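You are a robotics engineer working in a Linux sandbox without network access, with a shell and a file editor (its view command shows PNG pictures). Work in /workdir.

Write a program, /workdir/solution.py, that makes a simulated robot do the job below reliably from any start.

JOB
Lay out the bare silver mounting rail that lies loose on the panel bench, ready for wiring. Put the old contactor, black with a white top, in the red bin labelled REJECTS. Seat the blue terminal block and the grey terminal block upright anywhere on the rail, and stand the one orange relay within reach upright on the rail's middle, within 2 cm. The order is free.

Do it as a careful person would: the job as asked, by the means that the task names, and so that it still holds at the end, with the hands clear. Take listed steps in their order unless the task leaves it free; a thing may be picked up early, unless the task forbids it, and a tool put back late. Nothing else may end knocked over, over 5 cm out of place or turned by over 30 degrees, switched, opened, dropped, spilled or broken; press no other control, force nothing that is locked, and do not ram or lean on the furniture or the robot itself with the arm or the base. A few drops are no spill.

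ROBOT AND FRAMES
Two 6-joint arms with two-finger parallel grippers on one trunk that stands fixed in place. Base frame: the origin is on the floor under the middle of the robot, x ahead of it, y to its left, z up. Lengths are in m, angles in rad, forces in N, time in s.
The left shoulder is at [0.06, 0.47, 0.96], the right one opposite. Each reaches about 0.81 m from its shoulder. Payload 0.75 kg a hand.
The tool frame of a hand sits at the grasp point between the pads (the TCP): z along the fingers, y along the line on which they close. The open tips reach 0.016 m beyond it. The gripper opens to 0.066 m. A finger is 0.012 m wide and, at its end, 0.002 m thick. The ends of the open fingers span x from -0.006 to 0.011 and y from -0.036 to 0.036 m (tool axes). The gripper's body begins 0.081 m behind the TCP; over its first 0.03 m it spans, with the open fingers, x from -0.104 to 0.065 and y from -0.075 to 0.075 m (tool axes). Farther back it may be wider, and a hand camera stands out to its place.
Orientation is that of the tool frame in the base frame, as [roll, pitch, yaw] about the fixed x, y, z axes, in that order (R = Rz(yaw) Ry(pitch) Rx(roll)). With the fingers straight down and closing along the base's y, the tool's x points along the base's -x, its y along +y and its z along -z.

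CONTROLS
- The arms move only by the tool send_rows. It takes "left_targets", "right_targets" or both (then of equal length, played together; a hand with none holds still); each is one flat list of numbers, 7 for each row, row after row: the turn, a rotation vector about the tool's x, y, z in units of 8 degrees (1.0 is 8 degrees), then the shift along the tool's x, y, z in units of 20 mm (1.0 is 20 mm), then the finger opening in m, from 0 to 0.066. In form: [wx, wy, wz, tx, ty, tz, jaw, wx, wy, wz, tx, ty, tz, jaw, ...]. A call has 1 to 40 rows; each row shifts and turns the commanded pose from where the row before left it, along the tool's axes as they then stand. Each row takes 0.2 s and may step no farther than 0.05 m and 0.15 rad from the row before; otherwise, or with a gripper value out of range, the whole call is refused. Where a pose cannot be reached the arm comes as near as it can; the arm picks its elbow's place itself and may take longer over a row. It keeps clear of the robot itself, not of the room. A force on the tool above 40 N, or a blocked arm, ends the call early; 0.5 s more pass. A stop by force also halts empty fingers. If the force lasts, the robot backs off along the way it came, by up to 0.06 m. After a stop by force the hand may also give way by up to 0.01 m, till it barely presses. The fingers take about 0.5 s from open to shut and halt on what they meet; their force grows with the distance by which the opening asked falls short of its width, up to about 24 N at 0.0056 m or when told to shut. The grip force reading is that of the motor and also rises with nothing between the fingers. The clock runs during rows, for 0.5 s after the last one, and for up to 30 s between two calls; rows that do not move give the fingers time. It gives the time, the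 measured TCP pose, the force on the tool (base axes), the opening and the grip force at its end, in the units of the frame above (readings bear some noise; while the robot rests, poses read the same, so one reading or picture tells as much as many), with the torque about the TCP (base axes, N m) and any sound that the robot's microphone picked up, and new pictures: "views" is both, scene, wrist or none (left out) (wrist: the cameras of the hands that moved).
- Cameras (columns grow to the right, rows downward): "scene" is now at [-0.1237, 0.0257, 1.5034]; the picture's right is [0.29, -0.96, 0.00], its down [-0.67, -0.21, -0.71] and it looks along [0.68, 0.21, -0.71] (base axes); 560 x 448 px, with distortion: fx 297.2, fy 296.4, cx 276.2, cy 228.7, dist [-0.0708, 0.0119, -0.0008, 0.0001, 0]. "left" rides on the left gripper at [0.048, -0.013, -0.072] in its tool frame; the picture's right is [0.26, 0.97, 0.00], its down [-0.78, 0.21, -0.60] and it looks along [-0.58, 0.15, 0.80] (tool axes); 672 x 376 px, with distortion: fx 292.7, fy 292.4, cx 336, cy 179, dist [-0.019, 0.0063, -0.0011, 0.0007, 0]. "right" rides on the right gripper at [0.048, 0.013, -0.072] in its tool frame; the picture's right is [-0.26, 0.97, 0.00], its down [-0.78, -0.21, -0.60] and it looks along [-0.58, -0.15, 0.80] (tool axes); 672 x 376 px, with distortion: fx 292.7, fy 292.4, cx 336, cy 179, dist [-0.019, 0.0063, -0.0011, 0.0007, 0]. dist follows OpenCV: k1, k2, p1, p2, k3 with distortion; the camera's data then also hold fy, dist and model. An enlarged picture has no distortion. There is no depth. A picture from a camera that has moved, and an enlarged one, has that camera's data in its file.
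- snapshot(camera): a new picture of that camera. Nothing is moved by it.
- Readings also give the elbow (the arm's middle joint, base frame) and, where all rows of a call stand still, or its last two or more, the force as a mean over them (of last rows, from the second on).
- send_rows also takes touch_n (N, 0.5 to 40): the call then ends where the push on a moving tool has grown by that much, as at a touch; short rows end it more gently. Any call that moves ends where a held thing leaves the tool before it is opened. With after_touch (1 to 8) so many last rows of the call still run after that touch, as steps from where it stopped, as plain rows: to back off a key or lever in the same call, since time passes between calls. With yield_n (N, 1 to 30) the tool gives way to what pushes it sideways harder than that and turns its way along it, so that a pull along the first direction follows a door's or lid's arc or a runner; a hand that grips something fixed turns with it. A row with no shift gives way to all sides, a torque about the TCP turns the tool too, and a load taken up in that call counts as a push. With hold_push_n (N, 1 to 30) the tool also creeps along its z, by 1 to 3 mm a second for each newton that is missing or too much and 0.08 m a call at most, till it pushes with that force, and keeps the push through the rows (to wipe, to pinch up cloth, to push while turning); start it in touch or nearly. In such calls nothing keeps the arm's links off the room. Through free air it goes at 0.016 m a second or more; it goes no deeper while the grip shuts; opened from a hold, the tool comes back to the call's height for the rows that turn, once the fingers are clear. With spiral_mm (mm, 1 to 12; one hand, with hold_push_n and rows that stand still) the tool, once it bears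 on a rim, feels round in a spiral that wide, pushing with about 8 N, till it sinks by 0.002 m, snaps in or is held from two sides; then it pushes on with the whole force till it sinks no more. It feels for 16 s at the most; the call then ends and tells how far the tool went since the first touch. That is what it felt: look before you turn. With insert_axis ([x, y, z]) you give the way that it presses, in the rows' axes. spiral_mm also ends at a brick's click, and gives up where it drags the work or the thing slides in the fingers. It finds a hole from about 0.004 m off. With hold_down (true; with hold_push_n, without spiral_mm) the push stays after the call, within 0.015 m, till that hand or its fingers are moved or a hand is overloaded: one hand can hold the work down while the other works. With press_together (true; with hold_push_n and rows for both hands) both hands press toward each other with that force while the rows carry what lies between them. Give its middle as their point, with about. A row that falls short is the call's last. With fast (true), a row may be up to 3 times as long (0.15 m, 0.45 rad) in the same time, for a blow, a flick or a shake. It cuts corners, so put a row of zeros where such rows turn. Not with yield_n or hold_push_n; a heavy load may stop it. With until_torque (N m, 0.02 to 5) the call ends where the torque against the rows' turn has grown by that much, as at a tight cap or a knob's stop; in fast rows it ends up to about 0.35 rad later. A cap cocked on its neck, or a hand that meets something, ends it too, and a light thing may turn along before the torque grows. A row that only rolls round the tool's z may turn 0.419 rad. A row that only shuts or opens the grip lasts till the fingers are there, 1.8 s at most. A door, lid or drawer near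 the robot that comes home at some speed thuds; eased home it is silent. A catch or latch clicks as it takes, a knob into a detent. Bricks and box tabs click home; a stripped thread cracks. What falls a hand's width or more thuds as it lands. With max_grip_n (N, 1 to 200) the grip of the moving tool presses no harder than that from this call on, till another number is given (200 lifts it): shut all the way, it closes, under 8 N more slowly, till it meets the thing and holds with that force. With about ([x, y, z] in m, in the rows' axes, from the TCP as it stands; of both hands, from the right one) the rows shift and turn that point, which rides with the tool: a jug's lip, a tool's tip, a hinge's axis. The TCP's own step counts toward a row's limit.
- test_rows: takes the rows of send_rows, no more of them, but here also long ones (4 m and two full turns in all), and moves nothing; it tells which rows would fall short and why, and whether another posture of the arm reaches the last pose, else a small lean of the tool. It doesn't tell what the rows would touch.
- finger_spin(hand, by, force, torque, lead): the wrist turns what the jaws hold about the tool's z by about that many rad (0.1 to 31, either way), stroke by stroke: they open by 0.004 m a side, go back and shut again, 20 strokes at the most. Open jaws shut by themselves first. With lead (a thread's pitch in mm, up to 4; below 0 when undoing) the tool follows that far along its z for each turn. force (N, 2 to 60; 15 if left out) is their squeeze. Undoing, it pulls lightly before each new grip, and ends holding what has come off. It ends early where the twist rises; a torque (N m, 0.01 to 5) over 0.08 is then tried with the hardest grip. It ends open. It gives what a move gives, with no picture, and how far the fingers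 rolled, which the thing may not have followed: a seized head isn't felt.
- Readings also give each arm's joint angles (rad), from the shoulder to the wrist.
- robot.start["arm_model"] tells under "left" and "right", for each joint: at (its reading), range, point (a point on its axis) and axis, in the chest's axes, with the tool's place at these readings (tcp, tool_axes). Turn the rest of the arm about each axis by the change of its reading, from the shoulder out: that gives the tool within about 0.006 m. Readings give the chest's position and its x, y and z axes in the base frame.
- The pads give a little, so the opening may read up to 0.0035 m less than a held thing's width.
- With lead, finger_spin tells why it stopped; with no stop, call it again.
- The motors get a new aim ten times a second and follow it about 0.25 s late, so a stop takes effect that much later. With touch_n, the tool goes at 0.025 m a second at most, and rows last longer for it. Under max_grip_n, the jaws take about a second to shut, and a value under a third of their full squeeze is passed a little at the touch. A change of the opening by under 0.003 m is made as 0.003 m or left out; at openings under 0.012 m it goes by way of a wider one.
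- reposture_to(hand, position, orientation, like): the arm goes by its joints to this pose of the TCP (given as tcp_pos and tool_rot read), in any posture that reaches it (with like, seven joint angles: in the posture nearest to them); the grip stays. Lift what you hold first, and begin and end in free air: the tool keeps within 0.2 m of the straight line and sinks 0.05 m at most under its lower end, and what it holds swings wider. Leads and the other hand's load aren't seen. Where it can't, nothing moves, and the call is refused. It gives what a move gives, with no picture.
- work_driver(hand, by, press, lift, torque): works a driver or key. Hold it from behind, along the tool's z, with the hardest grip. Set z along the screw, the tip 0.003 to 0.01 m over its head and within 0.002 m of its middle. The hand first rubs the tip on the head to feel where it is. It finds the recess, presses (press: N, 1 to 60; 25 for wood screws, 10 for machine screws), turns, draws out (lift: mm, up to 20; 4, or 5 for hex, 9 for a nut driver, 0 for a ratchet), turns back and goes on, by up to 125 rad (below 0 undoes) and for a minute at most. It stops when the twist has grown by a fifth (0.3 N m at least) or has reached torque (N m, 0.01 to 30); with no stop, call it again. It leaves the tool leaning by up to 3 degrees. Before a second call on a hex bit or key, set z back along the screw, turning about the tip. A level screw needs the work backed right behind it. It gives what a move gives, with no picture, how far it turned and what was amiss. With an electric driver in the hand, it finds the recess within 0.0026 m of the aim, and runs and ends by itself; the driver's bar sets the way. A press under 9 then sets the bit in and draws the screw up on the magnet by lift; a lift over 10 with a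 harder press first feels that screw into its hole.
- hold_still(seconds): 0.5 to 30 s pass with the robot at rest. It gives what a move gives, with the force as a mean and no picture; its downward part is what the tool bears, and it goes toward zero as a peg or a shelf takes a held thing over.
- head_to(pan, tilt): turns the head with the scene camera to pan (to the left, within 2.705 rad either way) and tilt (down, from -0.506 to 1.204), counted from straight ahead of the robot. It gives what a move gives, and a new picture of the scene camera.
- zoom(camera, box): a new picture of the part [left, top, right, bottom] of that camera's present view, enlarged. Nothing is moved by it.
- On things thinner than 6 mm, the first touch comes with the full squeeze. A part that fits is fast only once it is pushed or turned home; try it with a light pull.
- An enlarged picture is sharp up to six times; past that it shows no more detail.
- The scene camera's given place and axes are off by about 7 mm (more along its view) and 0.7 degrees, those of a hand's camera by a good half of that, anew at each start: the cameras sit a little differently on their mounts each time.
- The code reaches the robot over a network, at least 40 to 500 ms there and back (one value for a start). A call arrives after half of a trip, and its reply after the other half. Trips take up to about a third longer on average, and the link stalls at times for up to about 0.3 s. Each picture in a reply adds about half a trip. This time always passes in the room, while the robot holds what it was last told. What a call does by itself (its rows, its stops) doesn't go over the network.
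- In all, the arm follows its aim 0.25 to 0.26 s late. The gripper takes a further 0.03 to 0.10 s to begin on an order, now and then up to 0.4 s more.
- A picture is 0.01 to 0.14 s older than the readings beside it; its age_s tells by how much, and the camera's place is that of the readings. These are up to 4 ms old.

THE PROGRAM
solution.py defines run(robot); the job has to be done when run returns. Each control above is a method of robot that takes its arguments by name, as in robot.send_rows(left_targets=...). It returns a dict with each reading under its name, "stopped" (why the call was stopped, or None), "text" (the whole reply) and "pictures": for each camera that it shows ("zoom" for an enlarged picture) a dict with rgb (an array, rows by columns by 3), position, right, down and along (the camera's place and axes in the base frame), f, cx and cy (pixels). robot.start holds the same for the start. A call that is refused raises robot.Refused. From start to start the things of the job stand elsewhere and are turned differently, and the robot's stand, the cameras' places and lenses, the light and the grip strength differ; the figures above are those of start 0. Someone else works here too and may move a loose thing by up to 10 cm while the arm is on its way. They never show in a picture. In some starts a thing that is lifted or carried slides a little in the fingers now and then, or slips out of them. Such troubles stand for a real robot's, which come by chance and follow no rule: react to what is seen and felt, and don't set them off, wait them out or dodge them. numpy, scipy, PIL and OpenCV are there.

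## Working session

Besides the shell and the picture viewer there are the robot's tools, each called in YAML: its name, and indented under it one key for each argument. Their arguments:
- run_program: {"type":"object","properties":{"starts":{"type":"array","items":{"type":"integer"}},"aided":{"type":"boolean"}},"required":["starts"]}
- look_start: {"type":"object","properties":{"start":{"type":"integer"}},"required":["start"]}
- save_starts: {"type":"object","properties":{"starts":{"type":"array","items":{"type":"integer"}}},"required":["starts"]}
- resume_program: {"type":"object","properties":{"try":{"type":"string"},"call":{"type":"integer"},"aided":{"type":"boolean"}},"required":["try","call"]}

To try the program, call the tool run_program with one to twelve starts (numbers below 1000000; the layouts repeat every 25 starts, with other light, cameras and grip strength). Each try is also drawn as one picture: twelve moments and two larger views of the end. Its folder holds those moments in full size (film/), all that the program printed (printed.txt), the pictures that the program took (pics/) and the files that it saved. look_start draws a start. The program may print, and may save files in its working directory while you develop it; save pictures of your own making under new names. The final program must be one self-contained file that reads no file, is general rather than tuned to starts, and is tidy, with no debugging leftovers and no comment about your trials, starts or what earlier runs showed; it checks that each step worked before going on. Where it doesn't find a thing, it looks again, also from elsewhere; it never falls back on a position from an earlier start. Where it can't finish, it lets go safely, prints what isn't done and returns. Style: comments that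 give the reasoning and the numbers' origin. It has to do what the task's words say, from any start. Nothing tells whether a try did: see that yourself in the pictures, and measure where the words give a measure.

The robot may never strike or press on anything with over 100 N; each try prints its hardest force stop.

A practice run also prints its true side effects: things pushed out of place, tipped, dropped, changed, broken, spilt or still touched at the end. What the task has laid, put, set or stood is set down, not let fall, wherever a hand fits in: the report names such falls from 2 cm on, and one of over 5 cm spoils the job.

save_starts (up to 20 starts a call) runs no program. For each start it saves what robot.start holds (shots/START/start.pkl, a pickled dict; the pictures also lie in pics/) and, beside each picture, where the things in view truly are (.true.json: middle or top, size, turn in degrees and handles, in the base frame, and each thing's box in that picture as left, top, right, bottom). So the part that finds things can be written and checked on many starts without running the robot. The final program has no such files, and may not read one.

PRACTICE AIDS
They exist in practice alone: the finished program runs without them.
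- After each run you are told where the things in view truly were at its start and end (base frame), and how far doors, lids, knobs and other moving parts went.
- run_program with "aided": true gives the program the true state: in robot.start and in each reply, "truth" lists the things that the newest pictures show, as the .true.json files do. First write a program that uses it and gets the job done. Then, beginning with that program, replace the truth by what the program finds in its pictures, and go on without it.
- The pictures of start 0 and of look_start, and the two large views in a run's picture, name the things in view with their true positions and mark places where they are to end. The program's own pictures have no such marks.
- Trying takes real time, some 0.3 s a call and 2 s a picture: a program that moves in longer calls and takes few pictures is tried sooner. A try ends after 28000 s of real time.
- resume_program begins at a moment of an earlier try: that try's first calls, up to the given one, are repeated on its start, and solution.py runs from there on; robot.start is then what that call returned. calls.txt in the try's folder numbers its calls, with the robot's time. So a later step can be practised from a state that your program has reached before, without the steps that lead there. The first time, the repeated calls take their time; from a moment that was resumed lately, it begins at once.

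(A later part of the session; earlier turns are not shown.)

View /workdir/dev/b.png

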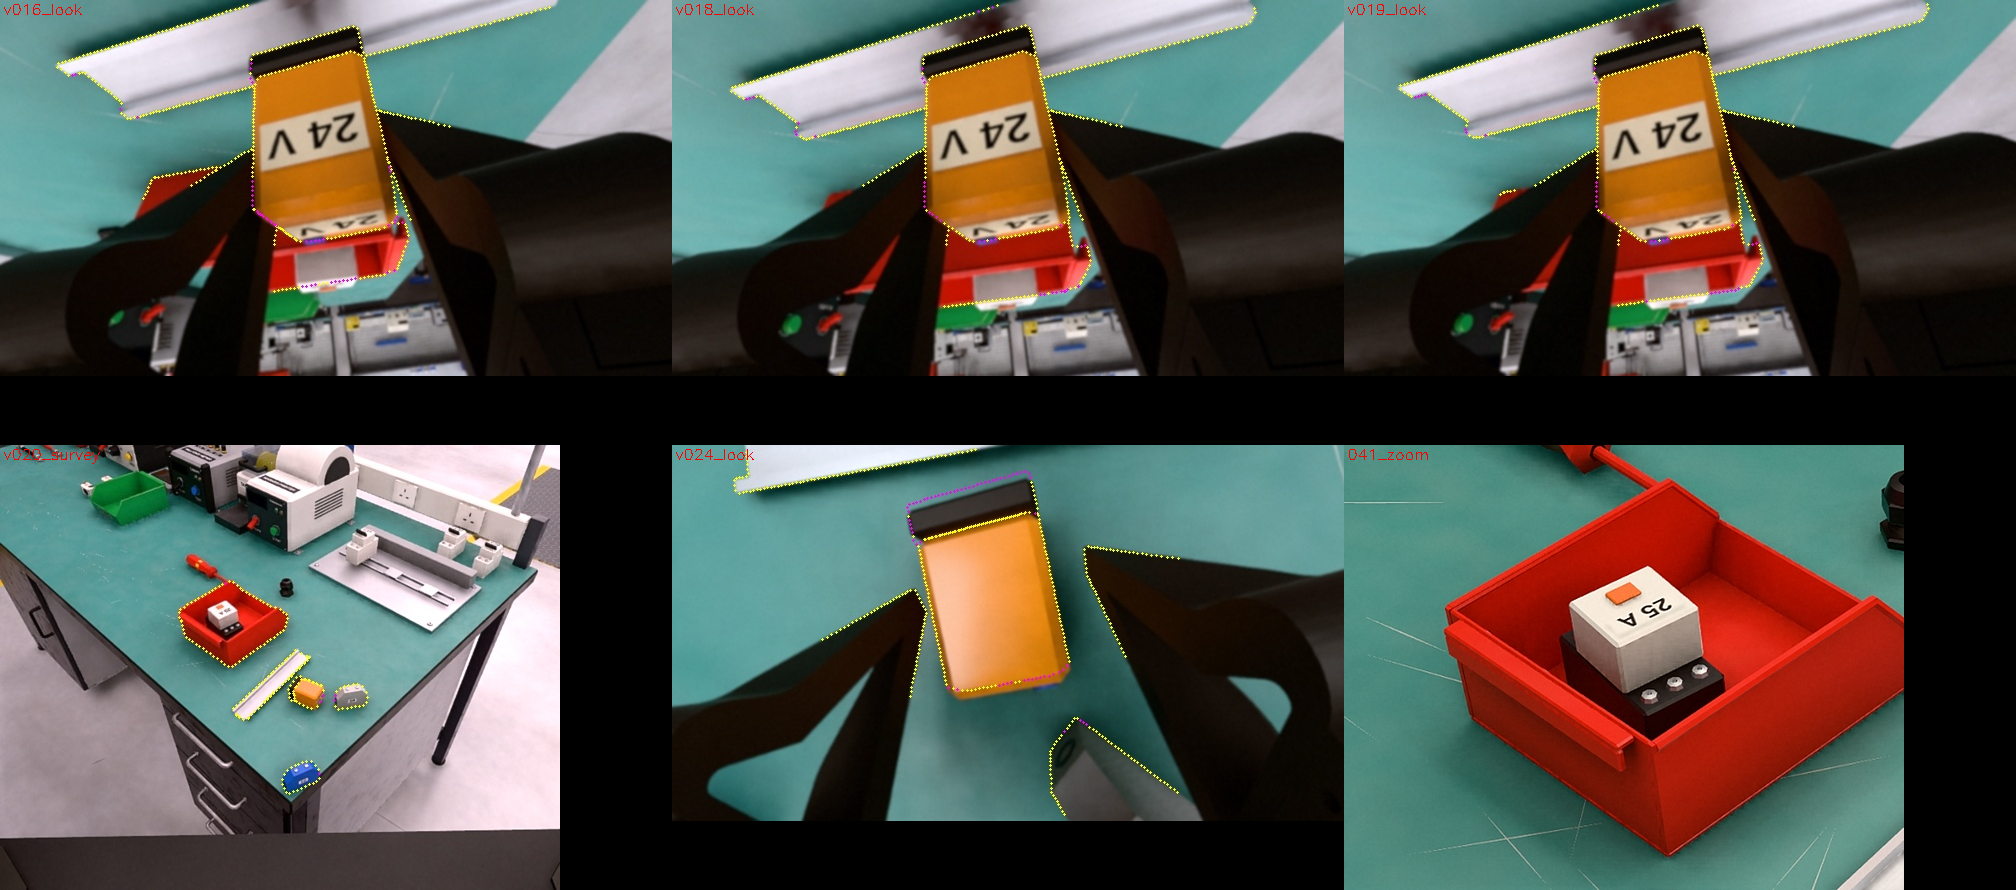

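```bash
cd /workdir; ls; ls dev dev/src src 2>/dev/null; cat dev/build.sh; wc -l src/*.py dev/src/*.py 2>/dev/null
```

```text
dev
pics
runs
shots
solution.py
src
start0
dev:
a.png
b.png
build.sh
collect1.py
collect2.py
dims.py
err.py
fing.py
fric.py
hook.py
lst.py
m0.png
m1.png
m2.png
map_25.pkl
map_26.pkl
map_27.pkl
map_28.pkl
map_29.pkl
map_30.pkl
map_31.pkl
map_33.pkl
map_34.pkl
map_35.pkl
map_36.pkl
map_37.pkl
mont.py
sol.py
t1.py
t2.py
t3.py
t_det.py
t_plan.py
util.py
v0.py
x1.py

src:
1_shapes.py
2_vision.py
3_bench.py
4_hand.py
5_plan.py
6_job.py
#!/bin/bash
# build.sh [final]
cd /workdir; cat src/[0-9]_*.py > dev/sol.py
if [ "$1" = final ]; then cp dev/sol.py solution.py; else cat dev/sol.py dev/hook.py $1 > solution.py; fi
python3 -m py_compile solution.py; rm -rf __pycache__
  217 src/1_shapes.py
  382 src/2_vision.py
  198 src/3_bench.py
  313 src/4_hand.py
  195 src/5_plan.py
  116 src/6_job.py
 1421 total
```

```bash
cd /workdir; cat src/1_shapes.py
```

```text
"""Lay out a mounting rail: contactor into the rejects bin, relay and two terminal blocks onto the rail.

How it works
- Every part is known by its shape and colours. Its pose is found by laying the shape's outline on
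  the colour edges of a picture.
- The scene camera gives a map of the bench. The arms' readings are millimetres and degrees off, so
  close to the work the hand camera finds the hand itself in that map, and the last steps of a grasp
  or a set-down go by what it sees.
- A planner picks hand, grasp and goal so that the arm reaches and the hand stays clear. What one
  grasp cannot do (too far, or fallen over) is done by way of a free spot on the bench.
- After each move the bench is surveyed anew, and the next move follows from what is seen.

Units are m and rad; poses are 4 x 4 matrices in the base frame.
"""
from collections import namedtuple
from functools import lru_cache

import cv2
import numpy as np
from numpy.linalg import inv, norm
from scipy.spatial import ConvexHull
from scipy.spatial.transform import Rotation

# ---------------------------------------------------------------- geometry

UP = np.array([0.0, 0.0, 1.0])
FINGERS_DOWN = np.diag([-1.0, 1.0, -1.0])
DEG = np.pi / 180


def turn(vector):
    return Rotation.from_rotvec(np.asarray(vector, float)).as_matrix()


def turn_vector(matrix):
    return Rotation.from_matrix(matrix[..., :3, :3]).as_rotvec()


def pose_of(place=(0, 0, 0), axes=np.eye(3)):
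    pose = np.eye(4)
    pose[:3, :3], pose[:3, 3] = axes, place
    return pose


def shifted(pose, by):
    return pose_of(by) @ pose


def carry(pose, points):
    """Points given in the frame of a pose (or of a stack of poses), in the base frame."""
    pose = np.asarray(pose)
    if pose.ndim == 2:
        return np.asarray(points) @ pose[:3, :3].T + pose[:3, 3]
    return np.asarray(points) @ pose[:, :3, :3].transpose(0, 2, 1) + pose[:, None, :3, 3]


def angle_between(a, b):
    return norm(turn_vector(a[:3, :3].T @ b[:3, :3]))


def lean_of(pose):
    """Angle between a thing's own up and the vertical."""
    return np.arccos(np.clip(pose[..., 2, 2], -1, 1))


def levelled(pose):
    """A thing's axes, turned the least that makes one of them vertical."""
    axes = pose[:3, :3]
    nearest = np.argmax(np.abs(axes[2]))
    return Rotation.align_vectors([UP], [axes[:, nearest] * np.sign(axes[2, nearest])])[0].as_matrix() @ axes


def wrap(angle):
    return (angle + np.pi) % (2 * np.pi) - np.pi


def ramp(value, zero, one):
    return np.clip((value - zero) / (one - zero), 0, 1)


def tool_axes(heading, tilt, roll=0.0):
    """Fingers down, then swung by tilt toward heading. With tilt > 0 the hand camera is underneath."""
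    return Rotation.from_euler("ZYX", [heading, -tilt, roll]).as_matrix() @ FINGERS_DOWN


# ---------------------------------------------------------------- shapes

BLUE, ORANGE, RED, LIGHT, DARK, TEAL = range(6)


class Shape:
    """A rigid thing made of convex solids of one paint each.

    Only the first `traced` solids give outline edges; the rest merely hide what is behind them.
    """

    def __init__(self, solids, traced=None):
        self.solids = [np.array(corners, float) for corners, _ in solids]
        self.paints = [paint for _, paint in solids]
        self.faces, ends, edge_paints = [], [], []
        for index, (corners, paint) in enumerate(zip(self.solids, self.paints)):
            planes = ConvexHull(corners).equations
            planes = planes[np.unique(np.round(planes, 5) + 0.0, axis=0, return_index=True)[1]]
            self.faces.append(planes)
            if traced is None or index < traced:
                # Two corners that share two faces are the ends of an edge.
                on = (np.abs(corners @ planes[:, :3].T + planes[:, 3]) < 1e-6).astype(int)
                pairs = np.argwhere(np.triu(on @ on.T >= 2, 1))
                ends.extend(corners[pairs])
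                edge_paints.extend([paint] * len(pairs))
        self.edges, self.edge_paints = np.array(ends), np.array(edge_paints)
        self.corners = np.concatenate(self.solids)
        self.middle = (self.corners.min(0) + self.corners.max(0)) / 2
        self.radius = norm(self.corners - self.middle, axis=1).max()
        # Points along the edges, for clearance tests.
        self.frame = np.unique(np.round(np.concatenate(
            [np.linspace(a, b, int(norm(b - a) / 0.015) + 2) for a, b in self.edges]), 3), axis=0)


def both(value):
    return -value, value


def box(xs, ys, zs):
    return [(x, y, z) for x in xs for y in ys for z in zs]


def bevelled(x, y, bevel, z):
    """The corners of a level rectangle with its four corners cut off."""
    return [(a * (x - cut), b * (y - bevel + cut), z)
            for a in (1, -1) for b in (1, -1) for cut in (0, bevel)]


def block_shape(paint):
    return Shape([(box(both(0.028), both(0.008), (0, 0.0276))
                   + box(both(0.016), both(0.008), (0.0437,)), paint)])


def rail_shape():
    """A 35 x 7.5 mm top-hat rail that lies on its web, so things stand on its two flanges."""
    def strips(ys, zs, paint):
        return [(box(both(0.0997), side * np.array(ys), zs), paint) for side in (1, -1)]

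    # From outside its shiny walls mirror the mat, so they count as mat and give no outline.
    return Shape([(box(both(0.0997), both(0.0122), (0, 0.001)), LIGHT)]
                 + strips((0.0118, 0.0124), (0.001, 0.0062), LIGHT) + strips((0.0118, 0.0175), (0.0062, 0.0072), LIGHT)
                 + strips((0.0124, 0.0132), (0, 0.0062), TEAL), traced=5)


def bin_shape():
    """Two side walls, back, floor, the low front lip (toward -y) and the hook at the back."""
    profile = [(0.0803, 0), (0.0803, 0.069), (-0.0616, 0.069), (-0.0879, 0.031), (-0.0803, 0)]
    solids = [[(side * x, y, z) for x in (0.0685, 0.0725) for y, z in profile] for side in (1, -1)]
    solids += [box(both(0.0725), (0.0755, 0.0803), (0, 0.069)),
               box(both(0.0725), both(0.0803), (0, 0.003)),
               [(x, y + wall, z) for x in both(0.0725) for y, z in profile[3:] for wall in (0, 0.004)],
               box(both(0.0596), (0.0803, 0.0905), (0.058, 0.0685))]
    return Shape([(corners, RED) for corners in solids])


@lru_cache(maxsize=None)
def finger_shape(opening):
    """Both fingers in the tool frame: their last 31 mm exactly, the rest as a generous hull."""
    tip = ((-0.0009, 0.0091), (0.0, 0.001), (0.0161,))
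    waist = ((-0.012, 0.0152), (0.0031, 0.0152), (-0.015,))
    root = ((-0.024, 0.030), (0.004, 0.036), (-0.048, -0.064))
    return Shape([([(x, side * (opening / 2 + y), z) for x, y, z in box(*a) + box(*b)], DARK)
                  for a, b in ((tip, waist), (waist, root)) for side in (1, -1)], traced=2)


# The parts' dimensions, measured from enlarged pictures. Each origin is the middle of the foot.
SHAPES = {
    "bin": bin_shape(),
    "blue block": block_shape(BLUE),
    "contactor": Shape([
        (box(both(0.022), both(0.0368), (0, 0.0504)), DARK),
        (box(both(0.022), both(0.0205), (0.0504, 0.0785)), LIGHT)]),
    "relay": Shape([
        (bevelled(0.0175, 0.0175, 0.0005, 0) + bevelled(0.0175, 0.0175, 0.0005, 0.0106), DARK),
        (bevelled(0.0175, 0.0175, 0.003, 0.0106) + bevelled(0.0175, 0.0175, 0.003, 0.052)
         + bevelled(0.0151, 0.0151, 0.003, 0.0542), ORANGE)]),
    "rail": rail_shape(),
    "grey block": block_shape(LIGHT),
}
BASES = {"contactor": "bin", "relay": "rail", "grey block": "rail", "blue block": "rail"}    # where each goes
BENCH_Z = 0.86        # height of the panel bench's top
RAIL_TOP = 0.0075     # the flanges, above the bench
BIN_FLOOR = 0.003     # the bin's floor, above the bench

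# The ways a thing can rest: the turn from upright, and after which turn about the vertical it
# looks the same again. Upright comes first.
Rest = namedtuple("Rest", "axes period")
UPRIGHT, ON_Y, ON_X, UPENDED = (turn(v) for v in
                                ((0, 0, 0), (np.pi / 2, 0, 0), (0, np.pi / 2, 0), (np.pi, 0, 0)))
OBLONG_RESTS = [Rest(UPRIGHT, np.pi), Rest(ON_Y, 2 * np.pi), Rest(ON_X, 2 * np.pi), Rest(UPENDED, np.pi)]
RESTS = {
    "bin": [Rest(UPRIGHT, 2 * np.pi)],
    "rail": [Rest(UPRIGHT, np.pi)],
    "relay": [Rest(UPRIGHT, np.pi / 2), Rest(ON_Y, 2 * np.pi), Rest(UPENDED, np.pi / 2)],
    "contactor": OBLONG_RESTS, "blue block": OBLONG_RESTS, "grey block": OBLONG_RESTS,
}


def resting(name, axes, x, y, level=BENCH_Z):
    """The pose of a thing with these axes, its middle over (x, y) and its lowest point at level."""
    shape = SHAPES[name]
    middle = axes @ shape.middle
    return pose_of((x - middle[0], y - middle[1], level - (shape.corners @ axes[2]).min()), axes)


def middle_of(name, pose):
    return carry(pose, SHAPES[name].middle)


def lowest_of(name, pose):
    return carry(pose, SHAPES[name].corners)[:, 2].min()
```

```bash
cd /workdir; cat src/2_vision.py
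```

```text
# ---------------------------------------------------------------- pictures

BENCH_RGB = np.array([92.0, 155.0, 152.0])    # the bench mat in neutral light: the white balance


class View:
    """An undistorted picture with its camera, and for each paint a map (0..1) of where it shows."""

    def __init__(self, picture, close=False):
        self.close = close       # from a hand, whose own shade may dim the paints
        self.focal = np.array([picture["f"], picture.get("fy", picture["f"])], float)
        self.centre = np.array([picture["cx"], picture["cy"]], float)
        left, _, right = np.linalg.svd(
            np.column_stack([picture["right"], picture["down"], picture["along"]]))
        self.pose = pose_of(picture["position"], left @ right)
        rgb = np.asarray(picture["rgb"])
        if "dist" in picture:
            lens = np.array([[self.focal[0], 0, self.centre[0]],
                             [0, self.focal[1], self.centre[1]], [0, 0, 1]])
            rgb = cv2.undistort(rgb, lens, np.asarray(picture["dist"], float))
        self.size = np.array(rgb.shape[1::-1])
        rgb = cv2.GaussianBlur(rgb.astype(np.float32), (0, 0), 0.6)
        green, blue = self.tints(rgb)
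        mat = (green > 0.27) & (green < 1.0) & (np.abs(blue) < 0.25) & (rgb[..., 1] > 70)
        if mat.mean() > 0.02:
            rgb = (rgb * (BENCH_RGB / np.median(rgb[mat], axis=0))).astype(np.float32)
        self.rgb = rgb
        # After balancing, (green, blue) is about (0.5, 0) for the mat, (0, 0) for grey, (1.6, 0.9)
        # for blue, (-0.5, -1.3) for orange and (-2, -0.5) for red; the ramps lie in between.
        green, blue = self.tints(rgb)
        bright = rgb.max(2)
        self.paints = np.array([
            ramp(blue, 0.25, 0.45) * ramp(bright, 45, 70),
            ramp(blue, -0.3, -0.5) * ramp(green, 0.05, -0.15) * ramp(green, -1.15, -0.9)
            * ramp(bright, 60, 90),
            ramp(green, -0.7, -1.0) * ramp(bright, 35, 55),
            ramp(green, 0.36, 0.22) * ramp(green, -0.3, -0.15) * ramp(np.abs(blue), 0.32, 0.2)
            * (ramp(bright, 30, 45) if close else ramp(bright, 65, 90)),
            ramp(bright, 85, 60) * ramp(green, -0.9, -0.6),
            ramp(green, 0.24, 0.36) * ramp(np.abs(blue), 0.3, 0.18) * ramp(bright, 60, 85),
        ], np.float32)

    @staticmethod
    def tints(rgb):
        """Log ratios green/red and blue/green, which shading leaves alone."""
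        logs = np.log(rgb + 4)
        return logs[..., 1] - logs[..., 0], logs[..., 2] - logs[..., 1]

    def project(self, points):
        local = (np.asarray(points) - self.pose[:3, 3]) @ self.pose[:3, :3]
        return local[..., :2] / np.maximum(local[..., 2:], 1e-3) * self.focal + self.centre, local[..., 2]

    def rays(self, pixels):
        flat = (np.asarray(pixels, float) - self.centre) / self.focal
        return np.concatenate([flat, np.ones(flat.shape[:-1] + (1,))], -1) @ self.pose[:3, :3].T

    def at_height(self, pixels, z):
        """Where the pixels' rays come down to height z (far away, for rays that never do)."""
        rays = self.rays(pixels)
        return self.pose[:3, 3] + rays * ((z - self.pose[2, 3]) / np.minimum(rays[..., 2:], -1e-3))

    def shows(self, pixels, border=0):
        return ((pixels >= border) & (pixels <= self.size - 1 - border)).all(-1)

    def paint_at(self, paints, pixels):
        """The share of the given paints at the nearest pixels."""
        column, row = np.moveaxis(np.clip(np.rint(pixels), 0, self.size - 1).astype(int), -1, 0)
        return self.paints[paints, row, column]

    def first_hits(self, pixels, things):
        """Depth, paint and index of the thing that each pixel would show (inf, -1, -1 for none)."""
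        rays = self.rays(pixels)
        units = rays / norm(rays, axis=1)[:, None]
        depth = np.full(len(rays), np.inf)
        paint, owner = np.full((2, len(rays)), -1)
        for index, (shape, pose) in enumerate(things):
            to_middle = carry(pose, shape.middle) - self.pose[:3, 3]
            near = np.flatnonzero(to_middle @ to_middle - (units @ to_middle) ** 2 < shape.radius ** 2)
            if not len(near):
                continue
            eye = (self.pose[:3, 3] - pose[:3, 3]) @ pose[:3, :3]
            local = rays[near] @ pose[:3, :3]
            for planes, solid_paint in zip(shape.faces, shape.paints):
                rate = local @ planes[:, :3].T
                rate[np.abs(rate) < 1e-12] = 1e-12
                crossing = -(planes[:, :3] @ eye + planes[:, 3]) / rate
                enter = np.where(rate < 0, crossing, -np.inf).max(1)
                leave = np.where(rate > 0, crossing, np.inf).min(1)
                hit = (enter > 0) & (enter < leave) & (enter < depth[near])
                depth[near[hit]], paint[near[hit]], owner[near[hit]] = enter[hit], solid_paint, index
        return depth, paint, owner


def sample(image, pixels):
    return cv2.remap(image, pixels.astype(np.float32), None, cv2.INTER_LINEAR,
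                     borderMode=cv2.BORDER_REPLICATE)


# ---------------------------------------------------------------- laying shapes on pictures
# A "thing" below is a pair (shape, pose).

# Points of a shape where its paint ends, their pixels and outward normals, the paint, and whether
# what lies behind is another thing of the same paint.
Outline = namedtuple("Outline", "points pixels normals paints alike")


def outline(view, things, index, spacing=4):
    """The visible outline of one of the things, a point every few pixels; None if nothing shows."""
    shape, pose = things[index]
    ends, depth = view.project(carry(pose, shape.edges))
    counts = np.minimum(norm(ends[:, 0] - ends[:, 1], axis=1) / spacing, 120).astype(int)
    counts[depth.max(1) < 0.02] = 0
    edge = np.repeat(np.arange(len(counts)), counts)
    share = (np.arange(len(edge)) - (np.cumsum(counts) - counts)[edge] + 0.5) / counts[edge]
    along = shape.edges[edge, 1] - shape.edges[edge, 0]
    points = shape.edges[edge, 0] + share[:, None] * along
    pixels, depth = view.project(carry(pose, points))
    keep = view.shows(pixels, 4) & (depth > 0.02)
    keep[keep] = view.first_hits(pixels[keep], things)[0] > depth[keep] - 0.0004
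    if not keep.any():
        return None
    points, pixels, paints = points[keep], pixels[keep], shape.edge_paints[edge[keep]]
    tangents = view.project(carry(pose, points + 0.01 * along[keep]))[0] - pixels
    normals = tangents[:, ::-1] * (-1, 1) / norm(tangents, axis=1)[:, None]
    # Look close by and a little farther out on both sides: the thing's paint must fill just one.
    probes = pixels + np.array([0.3, 2.3, -0.3, -2.3])[:, None, None] * normals
    _, seen, owner = (v.reshape(4, -1) for v in view.first_hits(probes.reshape(-1, 2), things))
    own = (seen == paints) & (owner == index)
    keep = (own[0] == own[1]) & (own[2] == own[3]) & (own[0] != own[2])
    if not keep.any():
        return None
    normals[own[0]] *= -1
    alike = np.where(own[0], seen[3], seen[1]) == paints
    return Outline(points[keep], pixels[keep], normals[keep], paints[keep], alike[keep])


def find_edges(view, line, reach):
    """For each outline point, how far out (pixels, within reach) the edge lies, and if there is one."""
    side = 6                                                  # half pixels averaged on either side
    steps = np.arange(-2 * reach - side, 2 * reach + side + 1) / 2
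    inner = np.arange(side, len(steps) - side)
    probes = line.pixels[:, None] + steps[:, None] * line.normals[:, None]

    def drop(profile):
        total = np.cumsum(np.insert(profile, 0, 0, axis=1), axis=1)
        return (total[:, inner] - total[:, inner - side]
                - total[:, inner + side + 1] + total[:, inner + 1]) / side

    strength = np.zeros((len(probes), len(inner)))
    for paint in np.unique(line.paints):
        rows = line.paints == paint
        strength[rows] = drop(sample(view.paints[paint], probes[rows]))
    if reach <= 4:
        # Labels reach up to some edges; there it is enough that the mat begins.
        strength = np.maximum(strength, -0.8 * drop(sample(view.paints[TEAL], probes)))
    rows = line.alike | view.close
    if rows.any():
        # With like paint on both sides only a step in brightness tells, so trust it close by alone.
        contrast = np.abs(drop(np.log(sample(view.rgb, probes[rows]).mean(2) + 20)))
        strength[rows] = np.maximum(strength[rows] * ~line.alike[rows, None],
                                    0.75 * contrast / (contrast + 0.06) * (np.abs(steps[inner]) <= 4))
    best = np.argmax(strength - 0.15 * np.abs(steps[inner]) / reach, axis=1)
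    found = strength[np.arange(len(best)), best] > 0.5
    offsets = steps[inner][best]
    for _ in range(2):
        # To a fraction of a pixel: where the colour is half way between its two sides.
        across = offsets[:, None] + np.arange(-2.5, 2.6, 0.5)
        colours = sample(view.rgb, line.pixels[:, None] + across[..., None] * line.normals[:, None])
        colours = colours - colours[:, -2:].mean(1, keepdims=True)
        inside = colours[:, :2].mean(1, keepdims=True)
        share = np.clip((colours * inside).sum(2) / ((inside ** 2).sum(2) + 1), 0, 1)
        offsets = offsets + np.clip(share.sum(1) / 2 - 2.75, -1, 1)
    return offsets, found & view.shows(line.pixels + offsets[:, None] * line.normals, 3)


def agreement(view, things, index):
    """How well a thing's outline and filling match the picture (0..1), and on how many points."""
    line = outline(view, things, index)
    if line is None:
        return 0.0, 0
    offsets, found = find_edges(view, line, 3)
    good = found & (np.abs(offsets) < 1.5)
    # Where the same paint goes on beyond the outline, a missing edge counts only half.
    mute = ~good & (view.paint_at(line.paints, line.pixels + 3 * line.normals) > 0.5) \
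        & (view.paint_at(line.paints, line.pixels - 2 * line.normals) > 0.5)
    score = good.sum() / (len(good) - 0.5 * mute.sum())
    low, high = line.pixels.min(0), line.pixels.max(0)
    grid = np.stack(np.meshgrid(*np.linspace(low, high, 16).T), -1).reshape(-1, 2)
    _, paint, owner = view.first_hits(grid, things)
    if (owner == index).any():
        # Labels and screws cover up to half of a part.
        score *= ramp(view.paint_at(paint[owner == index], grid[owner == index]).mean(), 0.2, 0.5)
    return float(score), len(good)


def best_shift(view, line, radius, stride=2):
    """The shift within radius (pixels) that best lays an outline on its paint, and its score."""
    span = np.arange(-(radius // stride), radius // stride + 1) * stride
    shifts = np.stack(np.meshgrid(span, span), -1).reshape(-1, 2)
    every = slice(None, None, len(line.pixels) // 60 + 1)
    pixels, normals, paints = line.pixels[every, None], line.normals[every, None], line.paints[every, None]
    gap = 1.0 + stride
    inside, outside = pixels - gap * normals + shifts, pixels + gap * normals + shifts
    scores = (np.maximum(view.paint_at(paints, inside) - view.paint_at(paints, outside), 0)
              * view.shows(outside)).mean(0)
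    best = np.argmax(scores - 0.05 * norm(shifts, axis=1) / radius)
    return shifts[best], scores[best]


def fit(view, things, play, reaches=(10, 6, 3, 3), used=None, riding=(), pivot=None, shift=None):
    """Adjust poses till the outlines lie on the picture's edges; returns the things, adjusted.

    play maps a thing's index, or "camera", to how far it may be off: three shifts and three turns,
    in the base frame's axes. The camera (view.pose, changed in place) turns about pivot, and the
    riding things go with it. Only the used things' edges count. shift, in pixels, is a first guess
    of where they lie. Each round seeks the edges within its reach and solves by Gauss-Newton, with
    Cauchy weights against stray edges.
    """
    things, first, first_camera = list(things), list(things), view.pose
    keys = list(play)
    spread = np.concatenate([play[key] for key in keys])
    change = np.zeros(len(spread))
    used = [k for k in range(len(things)) if k not in riding] if used is None else used
    pivot = first_camera[:3, 3] if pivot is None else pivot

    def moved(pose, about, by):
        return pose_of(about + by[:3], turn(by[3:])) @ pose_of(-about) @ pose

    for reach in reaches if shift is None else (None, *reaches):
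        matches = []
        for index in used:
            line = outline(view, things, index)
            if line is not None and reach is None:
                matches.append((index, line.points, line.normals, line.pixels + shift))
            elif line is not None:
                offsets, found = find_edges(view, line, reach)
                edges = line.pixels + offsets[:, None] * line.normals
                matches.append((index, line.points[found], line.normals[found], edges[found]))
        for _ in range(4):
            matrix, pull = np.diag(spread ** -2), -change / spread ** 2
            for index, points, normals, edges in matches:
                pose = things[index][1]
                points = carry(pose, points)
                pixels, depth = view.project(points)
                misses = ((edges - pixels) * normals).sum(1)
                slope = np.column_stack([normals * view.focal, -(normals * (pixels - view.centre)).sum(1)])
                slope = slope / depth[:, None] @ view.pose[:3, :3].T
                jacobian = np.zeros((len(misses), len(keys), 6))
                if index in play:
                    jacobian[:, keys.index(index)] = np.hstack([slope, np.cross(points - pose[:3, 3], slope)])
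                if "camera" in play:
                    slot = keys.index("camera")
                    arm = points - pivot - change[6 * slot:6 * slot + 3]
                    jacobian[:, slot] = -np.hstack([slope, np.cross(arm, slope)])
                jacobian = jacobian.reshape(len(misses), len(spread))
                # Points of one edge share their error, so each counts as a fraction of a measurement.
                weights = np.full(len(misses), 0.02) if reach is None \
                    else (0.5 / reach) / (1 + (4 * misses / reach) ** 2)
                matrix += jacobian.T @ (jacobian * weights[:, None])
                pull += jacobian.T @ (weights * misses)
            change += np.linalg.solve(matrix, pull)
            for key, by in zip(keys, change.reshape(-1, 6)):
                if key == "camera":
                    view.pose = moved(first_camera, pivot, by)
                    for index in riding:
                        things[index] = first[index][0], moved(first[index][1], pivot, by)
                else:
                    things[key] = first[key][0], moved(first[key][1], first[key][1][:3, 3], by)
    return things


def level_play(shift, spin):
    """Play for a thing that stays on its level, as it rests."""
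    return np.array([shift, shift, 1e-6, 1e-6, 1e-6, spin])


def free_play(shift, spin):
    return np.repeat([shift, spin], 3)


# ---------------------------------------------------------------- finding things

SURE, LIKELY = 0.8, 0.55       # agreements: a clean match, and the least that is believed
KEY_PAINT = {"bin": RED, "blue block": BLUE, "relay": ORANGE,
             "contactor": LIGHT, "rail": LIGHT, "grey block": LIGHT}


def things_of(poses):
    return [(SHAPES[name], pose) for name, pose in poses.items()]


def refine(view, name, pose, others, play=level_play(0.02, 0.3), reaches=(8, 5, 3, 3)):
    """Fit one thing among the others, which may hide it; returns (score, pose)."""
    things = fit(view, [(SHAPES[name], pose)] + others, {0: play}, reaches, used=[0])
    score, count = agreement(view, things, 0)
    # A sliver proves little: the score fades as less than half of the outline stays unhidden.
    whole = outline(view, things[:1], 0)
    if whole is None or count < 10:
        return 0.0, things[0][1]
    return score * ramp(count / len(whole.points), 0.1, 0.45), things[0][1]


def seeds_for(view, name, others, allowed):
    """Places about 35 mm apart where the thing's paint shows and no other thing accounts for it."""
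    shape = SHAPES[name]
    mask = ((view.paints[KEY_PAINT[name]] > 0.5) & (view.rgb.max(2) > 70)).astype(np.uint8)
    if KEY_PAINT[name] == LIGHT:
        # Light patches over 90 mm across (floor, base plate, printer) are none of the parts.
        width = int(0.09 * view.focal[0] / view.project(view.at_height(view.size / 2, BENCH_Z))[1])
        if 3 < width < 120:
            disc = cv2.getStructuringElement(cv2.MORPH_ELLIPSE, (width, width))
            mask -= cv2.morphologyEx(mask, cv2.MORPH_OPEN, disc) & mask
    mask = cv2.erode(mask, np.ones((3, 3), np.uint8))
    pixels = 2.0 * np.argwhere(mask[::2, ::2])[:, ::-1]
    height = 0.06 if name == "contactor" else shape.middle[2]        # where the key paint is
    places = view.at_height(pixels, BENCH_Z + height)
    keep = allowed(places)
    keep[keep] = view.first_hits(pixels[keep], others)[1] != KEY_PAINT[name]
    places, seeds = places[keep], []
    spacing = 0.08 if name == "bin" else 0.035
    while len(places):
        cells, which, counts = np.unique(np.floor(places[:, :2] / spacing), axis=0,
                                         return_inverse=True, return_counts=True)
        if counts.max() < 3:
            break
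        seed = places[which.ravel() == counts.argmax()].mean(0)
        seed = places[norm(places - seed, axis=1) < 1.5 * spacing].mean(0) * 0.5 + seed * 0.5
        seeds.append(seed)
        gone = (norm(places - seed, axis=1) < spacing) | (which.ravel() == counts.argmax())
        places = places[~gone]
    return seeds[:40]


def stands_out(view, name, pose, others):
    """Whether a match lies within the picture and has mat (or bin) about it, unlike a patch of floor."""
    line = outline(view, [(SHAPES[name], pose)] + others, 0)
    if line is None or view.shows(view.project(carry(pose, SHAPES[name].frame))[0]).mean() < 0.8:
        return False
    beyond = line.pixels + 3 * line.normals
    return (view.paint_at(TEAL, beyond) + view.paint_at(RED, beyond)).mean() > 0.15


def search(view, name, others, allowed):
    """Seek a thing wherever allowed(places) holds, upright first; returns (score, pose)."""
    shape = SHAPES[name]
    seeds = seeds_for(view, name, others, allowed)
    spin = {"rail": 6, "bin": 10}.get(name, 15) * DEG
    best = (0.0, None)
    for rest in RESTS[name]:
        guesses = []
        for seed in seeds:
            scale = view.focal[0] / view.project(seed)[1]                # pixels a metre
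            radius = int(scale * (0.06 if name == "bin" else 0.035)) + 2
            for yaw in np.arange(0, rest.period - 1e-6, spin):
                axes = turn(yaw * UP) @ rest.axes
                pose = resting(name, axes, *seed[:2])
                line = outline(view, [(shape, pose)], 0, spacing=3)
                if line is None or len(line.points) < 10:
                    continue
                shift, score = best_shift(view, line, radius, stride=max(2, radius // 12))
                middle = middle_of(name, pose)
                place = view.at_height(view.project(middle)[0] + shift, middle[2])
                guesses.append((score, resting(name, axes, *place[:2])))
        tried = []
        for score, pose in sorted(guesses, key=lambda guess: -guess[0]):
            if score < 0.2 or len(tried) == 8:
                break
            if any(norm((pose - other)[:3, 3]) < 0.012 and angle_between(pose, other) < 1.5 * spin
                   for other in tried):
                continue
            tried.append(pose)
            found = refine(view, name, pose, others)
            # A thing is taken to have fallen over only if that fits clearly better.
            margin = 0.08 if best[1] is not None and lean_of(best[1]) < 0.1 < lean_of(pose) else 0.0
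            if (found[0] > best[0] + margin and allowed(middle_of(name, found[1])[None])[0]
                    and stands_out(view, name, found[1], others)):
                best = found
        if best[0] > SURE:
            break
    return best
```

```bash
cd /workdir; cat src/3_bench.py
```

```text
# ---------------------------------------------------------------- the map of the bench

SHOULDERS = {"left": np.array([0.06, 0.47, 0.96]), "right": np.array([0.06, -0.47, 0.96])}
HEAD_TILT = 0.8          # looks at the bench 0.5 m ahead
CLUTTER_HEIGHT = 0.04    # taken for whatever else lies on the mat (tools, a cable gland, a base plate)

# A grid of places on the bench's plane, and those that an arm's 0.81 m could get to.
CELL = 0.003
GRID = np.stack(np.meshgrid(np.arange(0.1, 1.0, CELL), np.arange(-1.0, 1.1, CELL), BENCH_Z,
                            indexing="ij"), -1)[:, :, 0]
IN_REACH = np.min([norm(GRID - shoulder, axis=2) for shoulder in SHOULDERS.values()], axis=0) < 0.81


def cells_of(points):
    """Grid rows and columns of points, ready for indexing."""
    return tuple(np.clip(np.rint((points[..., k] - GRID[0, 0, k]) / CELL), 0, GRID.shape[k] - 1).astype(np.int32)
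                 for k in (0, 1))


def hull_cells(points):
    """The cells within the convex hull of points, seen from above."""
    mask = np.zeros(GRID.shape[:2], np.uint8)
    cv2.fillConvexPoly(mask, cv2.convexHull(np.column_stack(cells_of(points)[::-1])), 1)
    return mask > 0


def distance_to(mask):
    return CELL * cv2.distanceTransform(1 - mask.astype(np.uint8), cv2.DIST_L2, 5)


def mat_cells(view):
    """The cells where the picture shows bare mat, and all of the bench's top that lies between them."""
    pixels, depth = view.project(GRID)
    bare = (depth > 0) & view.shows(pixels) & (view.paint_at(TEAL, pixels) > 0.5)
    count, labels, stats, _ = cv2.connectedComponentsWithStats((distance_to(~bare) > CELL).astype(np.uint8))
    if count < 2:
        return bare, np.zeros_like(bare)
    return bare, hull_cells(GRID[labels == 1 + stats[1:, cv2.CC_STAT_AREA].argmax()])


class Obstacles:
    """What stands on the bench, taken as columns from the bench up to each solid's top."""

    def __init__(self, poses, clutter):
        layers = {BENCH_Z + CLUTTER_HEIGHT: clutter}
        for name, pose in poses.items():
            for solid in SHAPES[name].solids:
                corners = carry(pose, solid)
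                top = np.ceil(corners[:, 2].max() / 0.002) * 0.002
                layers[top] = hull_cells(corners) | layers.get(top, False)
        self.layers = [(top, distance_to(mask)) for top, mask in layers.items() if mask.any()]

    def gap(self, points, above=0.0):
        """Each point's distance to the nearest column that reaches higher than above; 0.1 at most."""
        cells, heights = cells_of(points), points[..., 2].astype(np.float32)
        squares = np.full(heights.shape, 0.01, np.float32)
        for top, distances in self.layers:
            if top > above:
                squares = np.minimum(squares, distances[cells] ** 2 + np.maximum(heights - np.float32(top), 0) ** 2)
        return np.sqrt(squares)


class Bench:
    """Where the things are, as the scene camera sees them. A thing in a hand is not in the map."""

    def __init__(self, robot):
        self.robot = robot
        self.poses = {}
        self.pan = robot.start["head pan, tilt"][0]
        self.top = np.zeros(GRID.shape[:2], bool)
        self.clutter = np.zeros(GRID.shape[:2], bool)
        self.scene = None

    def obstacles(self, without=None):
        return Obstacles(self.others(without), self.clutter)

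    def others(self, name):
        return {other: pose for other, pose in self.poses.items() if other != name}

    def turn_head(self, pan):
        self.scene = View(self.robot.head_to(pan=float(pan), tilt=HEAD_TILT)["pictures"]["scene"])

    def aim(self):
        """Find the bench's top and face the part of it that is within reach."""
        for pan in (self.pan, 0.7, -0.7):
            self.turn_head(pan)
            self.top |= mat_cells(self.scene)[1]
            if (self.top & IN_REACH).sum() * CELL ** 2 > 0.1:
                break
        if not (self.top & IN_REACH).any():
            return False
        middle = GRID[self.top & IN_REACH].mean(0) - self.scene.pose[:3, 3]
        self.pan = np.arctan2(middle[1], middle[0])
        self.turn_head(self.pan)
        self.top = hull_cells(GRID[self.top | mat_cells(self.scene)[1]])
        return True

    def enlarged(self, points):
        """A new scene picture, enlarged to the part that shows these points."""
        pixels = np.clip(self.scene.project(points)[0], 0, self.scene.size)
        low, high = np.maximum(pixels.min(0) - 8, 0), np.minimum(pixels.max(0) + 8, self.scene.size)
        return View(self.robot.zoom(camera="scene", box=[int(v) for v in (*low, *high)])["pictures"]["zoom"])

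    def overview(self):
        places = GRID[self.top & IN_REACH]
        return self.enlarged(np.concatenate([places, places + 0.08 * UP]))

    def level_under(self, name, pose):
        """The height of what a thing at this place must be resting on."""
        if name in ("bin", "rail"):
            return BENCH_Z
        if "bin" in self.poses:
            x, y, _ = carry(inv(self.poses["bin"]), middle_of(name, pose))
            if abs(x) < 0.07 and abs(y) < 0.08:
                return BENCH_Z + BIN_FLOOR
        if "rail" in self.poses:
            x, y, _ = carry(inv(self.poses["rail"]) @ pose, SHAPES[name].frame).T
            if ((np.abs(x) < 0.097) & (np.abs(y) < 0.013)).any() or (y.min() < 0 < y.max() and abs(x.mean()) < 0.1):
                return BENCH_Z + RAIL_TOP
        return BENCH_Z

    def settle(self, view, name, pose):
        """Fit a thing near this pose, resting on whatever lies there; returns (score, pose)."""
        others = things_of(self.others(name))
        score, pose = refine(view, name, pose, others)
        rise = self.level_under(name, pose) - lowest_of(name, pose)
        if abs(rise) > 0.001:
            # Slide it along the line of sight, which leaves its picture as it is.
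            middle = middle_of(name, pose)
            place = view.at_height(view.project(middle)[0], middle[2] + rise)
            score, pose = refine(view, name, shifted(pose, place - middle), others)
        return score, pose

    def seek(self, view, name, around=None):
        """Search the bench within reach, or only near a place; returns (score, pose)."""
        region = IN_REACH & (distance_to(self.top) < 0.012)
        if around is not None:
            region &= norm(GRID - around, axis=2) < 0.2
        score, pose = search(view, name, things_of(self.others(name)), lambda places: region[cells_of(places)])
        return (score, pose) if pose is None else self.settle(view, name, pose)

    def update(self, view, names, hidden_ok=False):
        """Find the named things in a scene picture: where they were, else nearby, else anywhere."""
        scores = {}
        for _ in range(2):         # twice, as a half hidden thing matches only once its screen is known
            for name in names:
                if scores.get(name, 0) > SURE:
                    self.poses[name] = self.settle(view, name, self.poses[name])[1]
                    continue
                last = self.poses.get(name)
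                best = (0.0, None) if last is None else self.settle(view, name, last)
                if last is not None and best[0] < SURE:
                    nearby = self.seek(view, name, last[:3, 3])
                    best = nearby if nearby[0] > best[0] + 0.05 else best
                if best[0] < LIKELY and not hidden_ok:
                    best = max(best, self.seek(view, name), key=lambda found: found[0])
                scores[name] = best[0]
                if best[0] > LIKELY:
                    self.poses[name] = best[1]
        return scores

    def survey(self):
        """Map the bench, with the arms out of the picture."""
        view = self.overview()
        scores = self.update(view, list(SHAPES))
        for name in [name for name in self.poses if scores[name] < SURE]:
            # A weak match gets a second chance, enlarged further.
            around = middle_of(name, self.poses[name]) + np.array(box(*[both(SHAPES[name].radius + 0.04)] * 2, [0]))
            scores.update(self.update(self.enlarged(around), [name], hidden_ok=True))
            if scores[name] <= LIKELY:
                del self.poses[name]
        self.find_clutter(view)
        return scores

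    def find_clutter(self, view):
        """Clutter is what is neither mat nor a known thing, and over 12 mm wide (unlike scratches)."""
        bare, top = mat_cells(view)
        known = ~top
        for name, pose in self.poses.items():
            known |= hull_cells(view.at_height(view.project(carry(pose, SHAPES[name].corners))[0], BENCH_Z))
        unknown = ~bare & (distance_to(known) > 0.008)
        self.clutter = unknown & (distance_to(distance_to(~unknown) > 0.007) < 0.01)

    def is_done(self, name):
        """Whether a part is where the job wants it, with some room to spare."""
        if name not in self.poses or BASES[name] not in self.poses:
            return False
        pose = inv(self.poses[BASES[name]]) @ self.poses[name]
        x, y, _ = np.abs(middle_of(name, pose))
        if name == "contactor":
            return x < 0.055 and y < 0.065 and lowest_of(name, pose) < 0.015
        if lean_of(pose) > 10 * DEG or pose[2, 3] < RAIL_TOP / 2:
            return False
        if name == "relay":
            return x < 0.014 and y < 0.008
        return x < 0.091 and y < 0.012 and abs(pose[0, 0]) < np.sin(30 * DEG)
```

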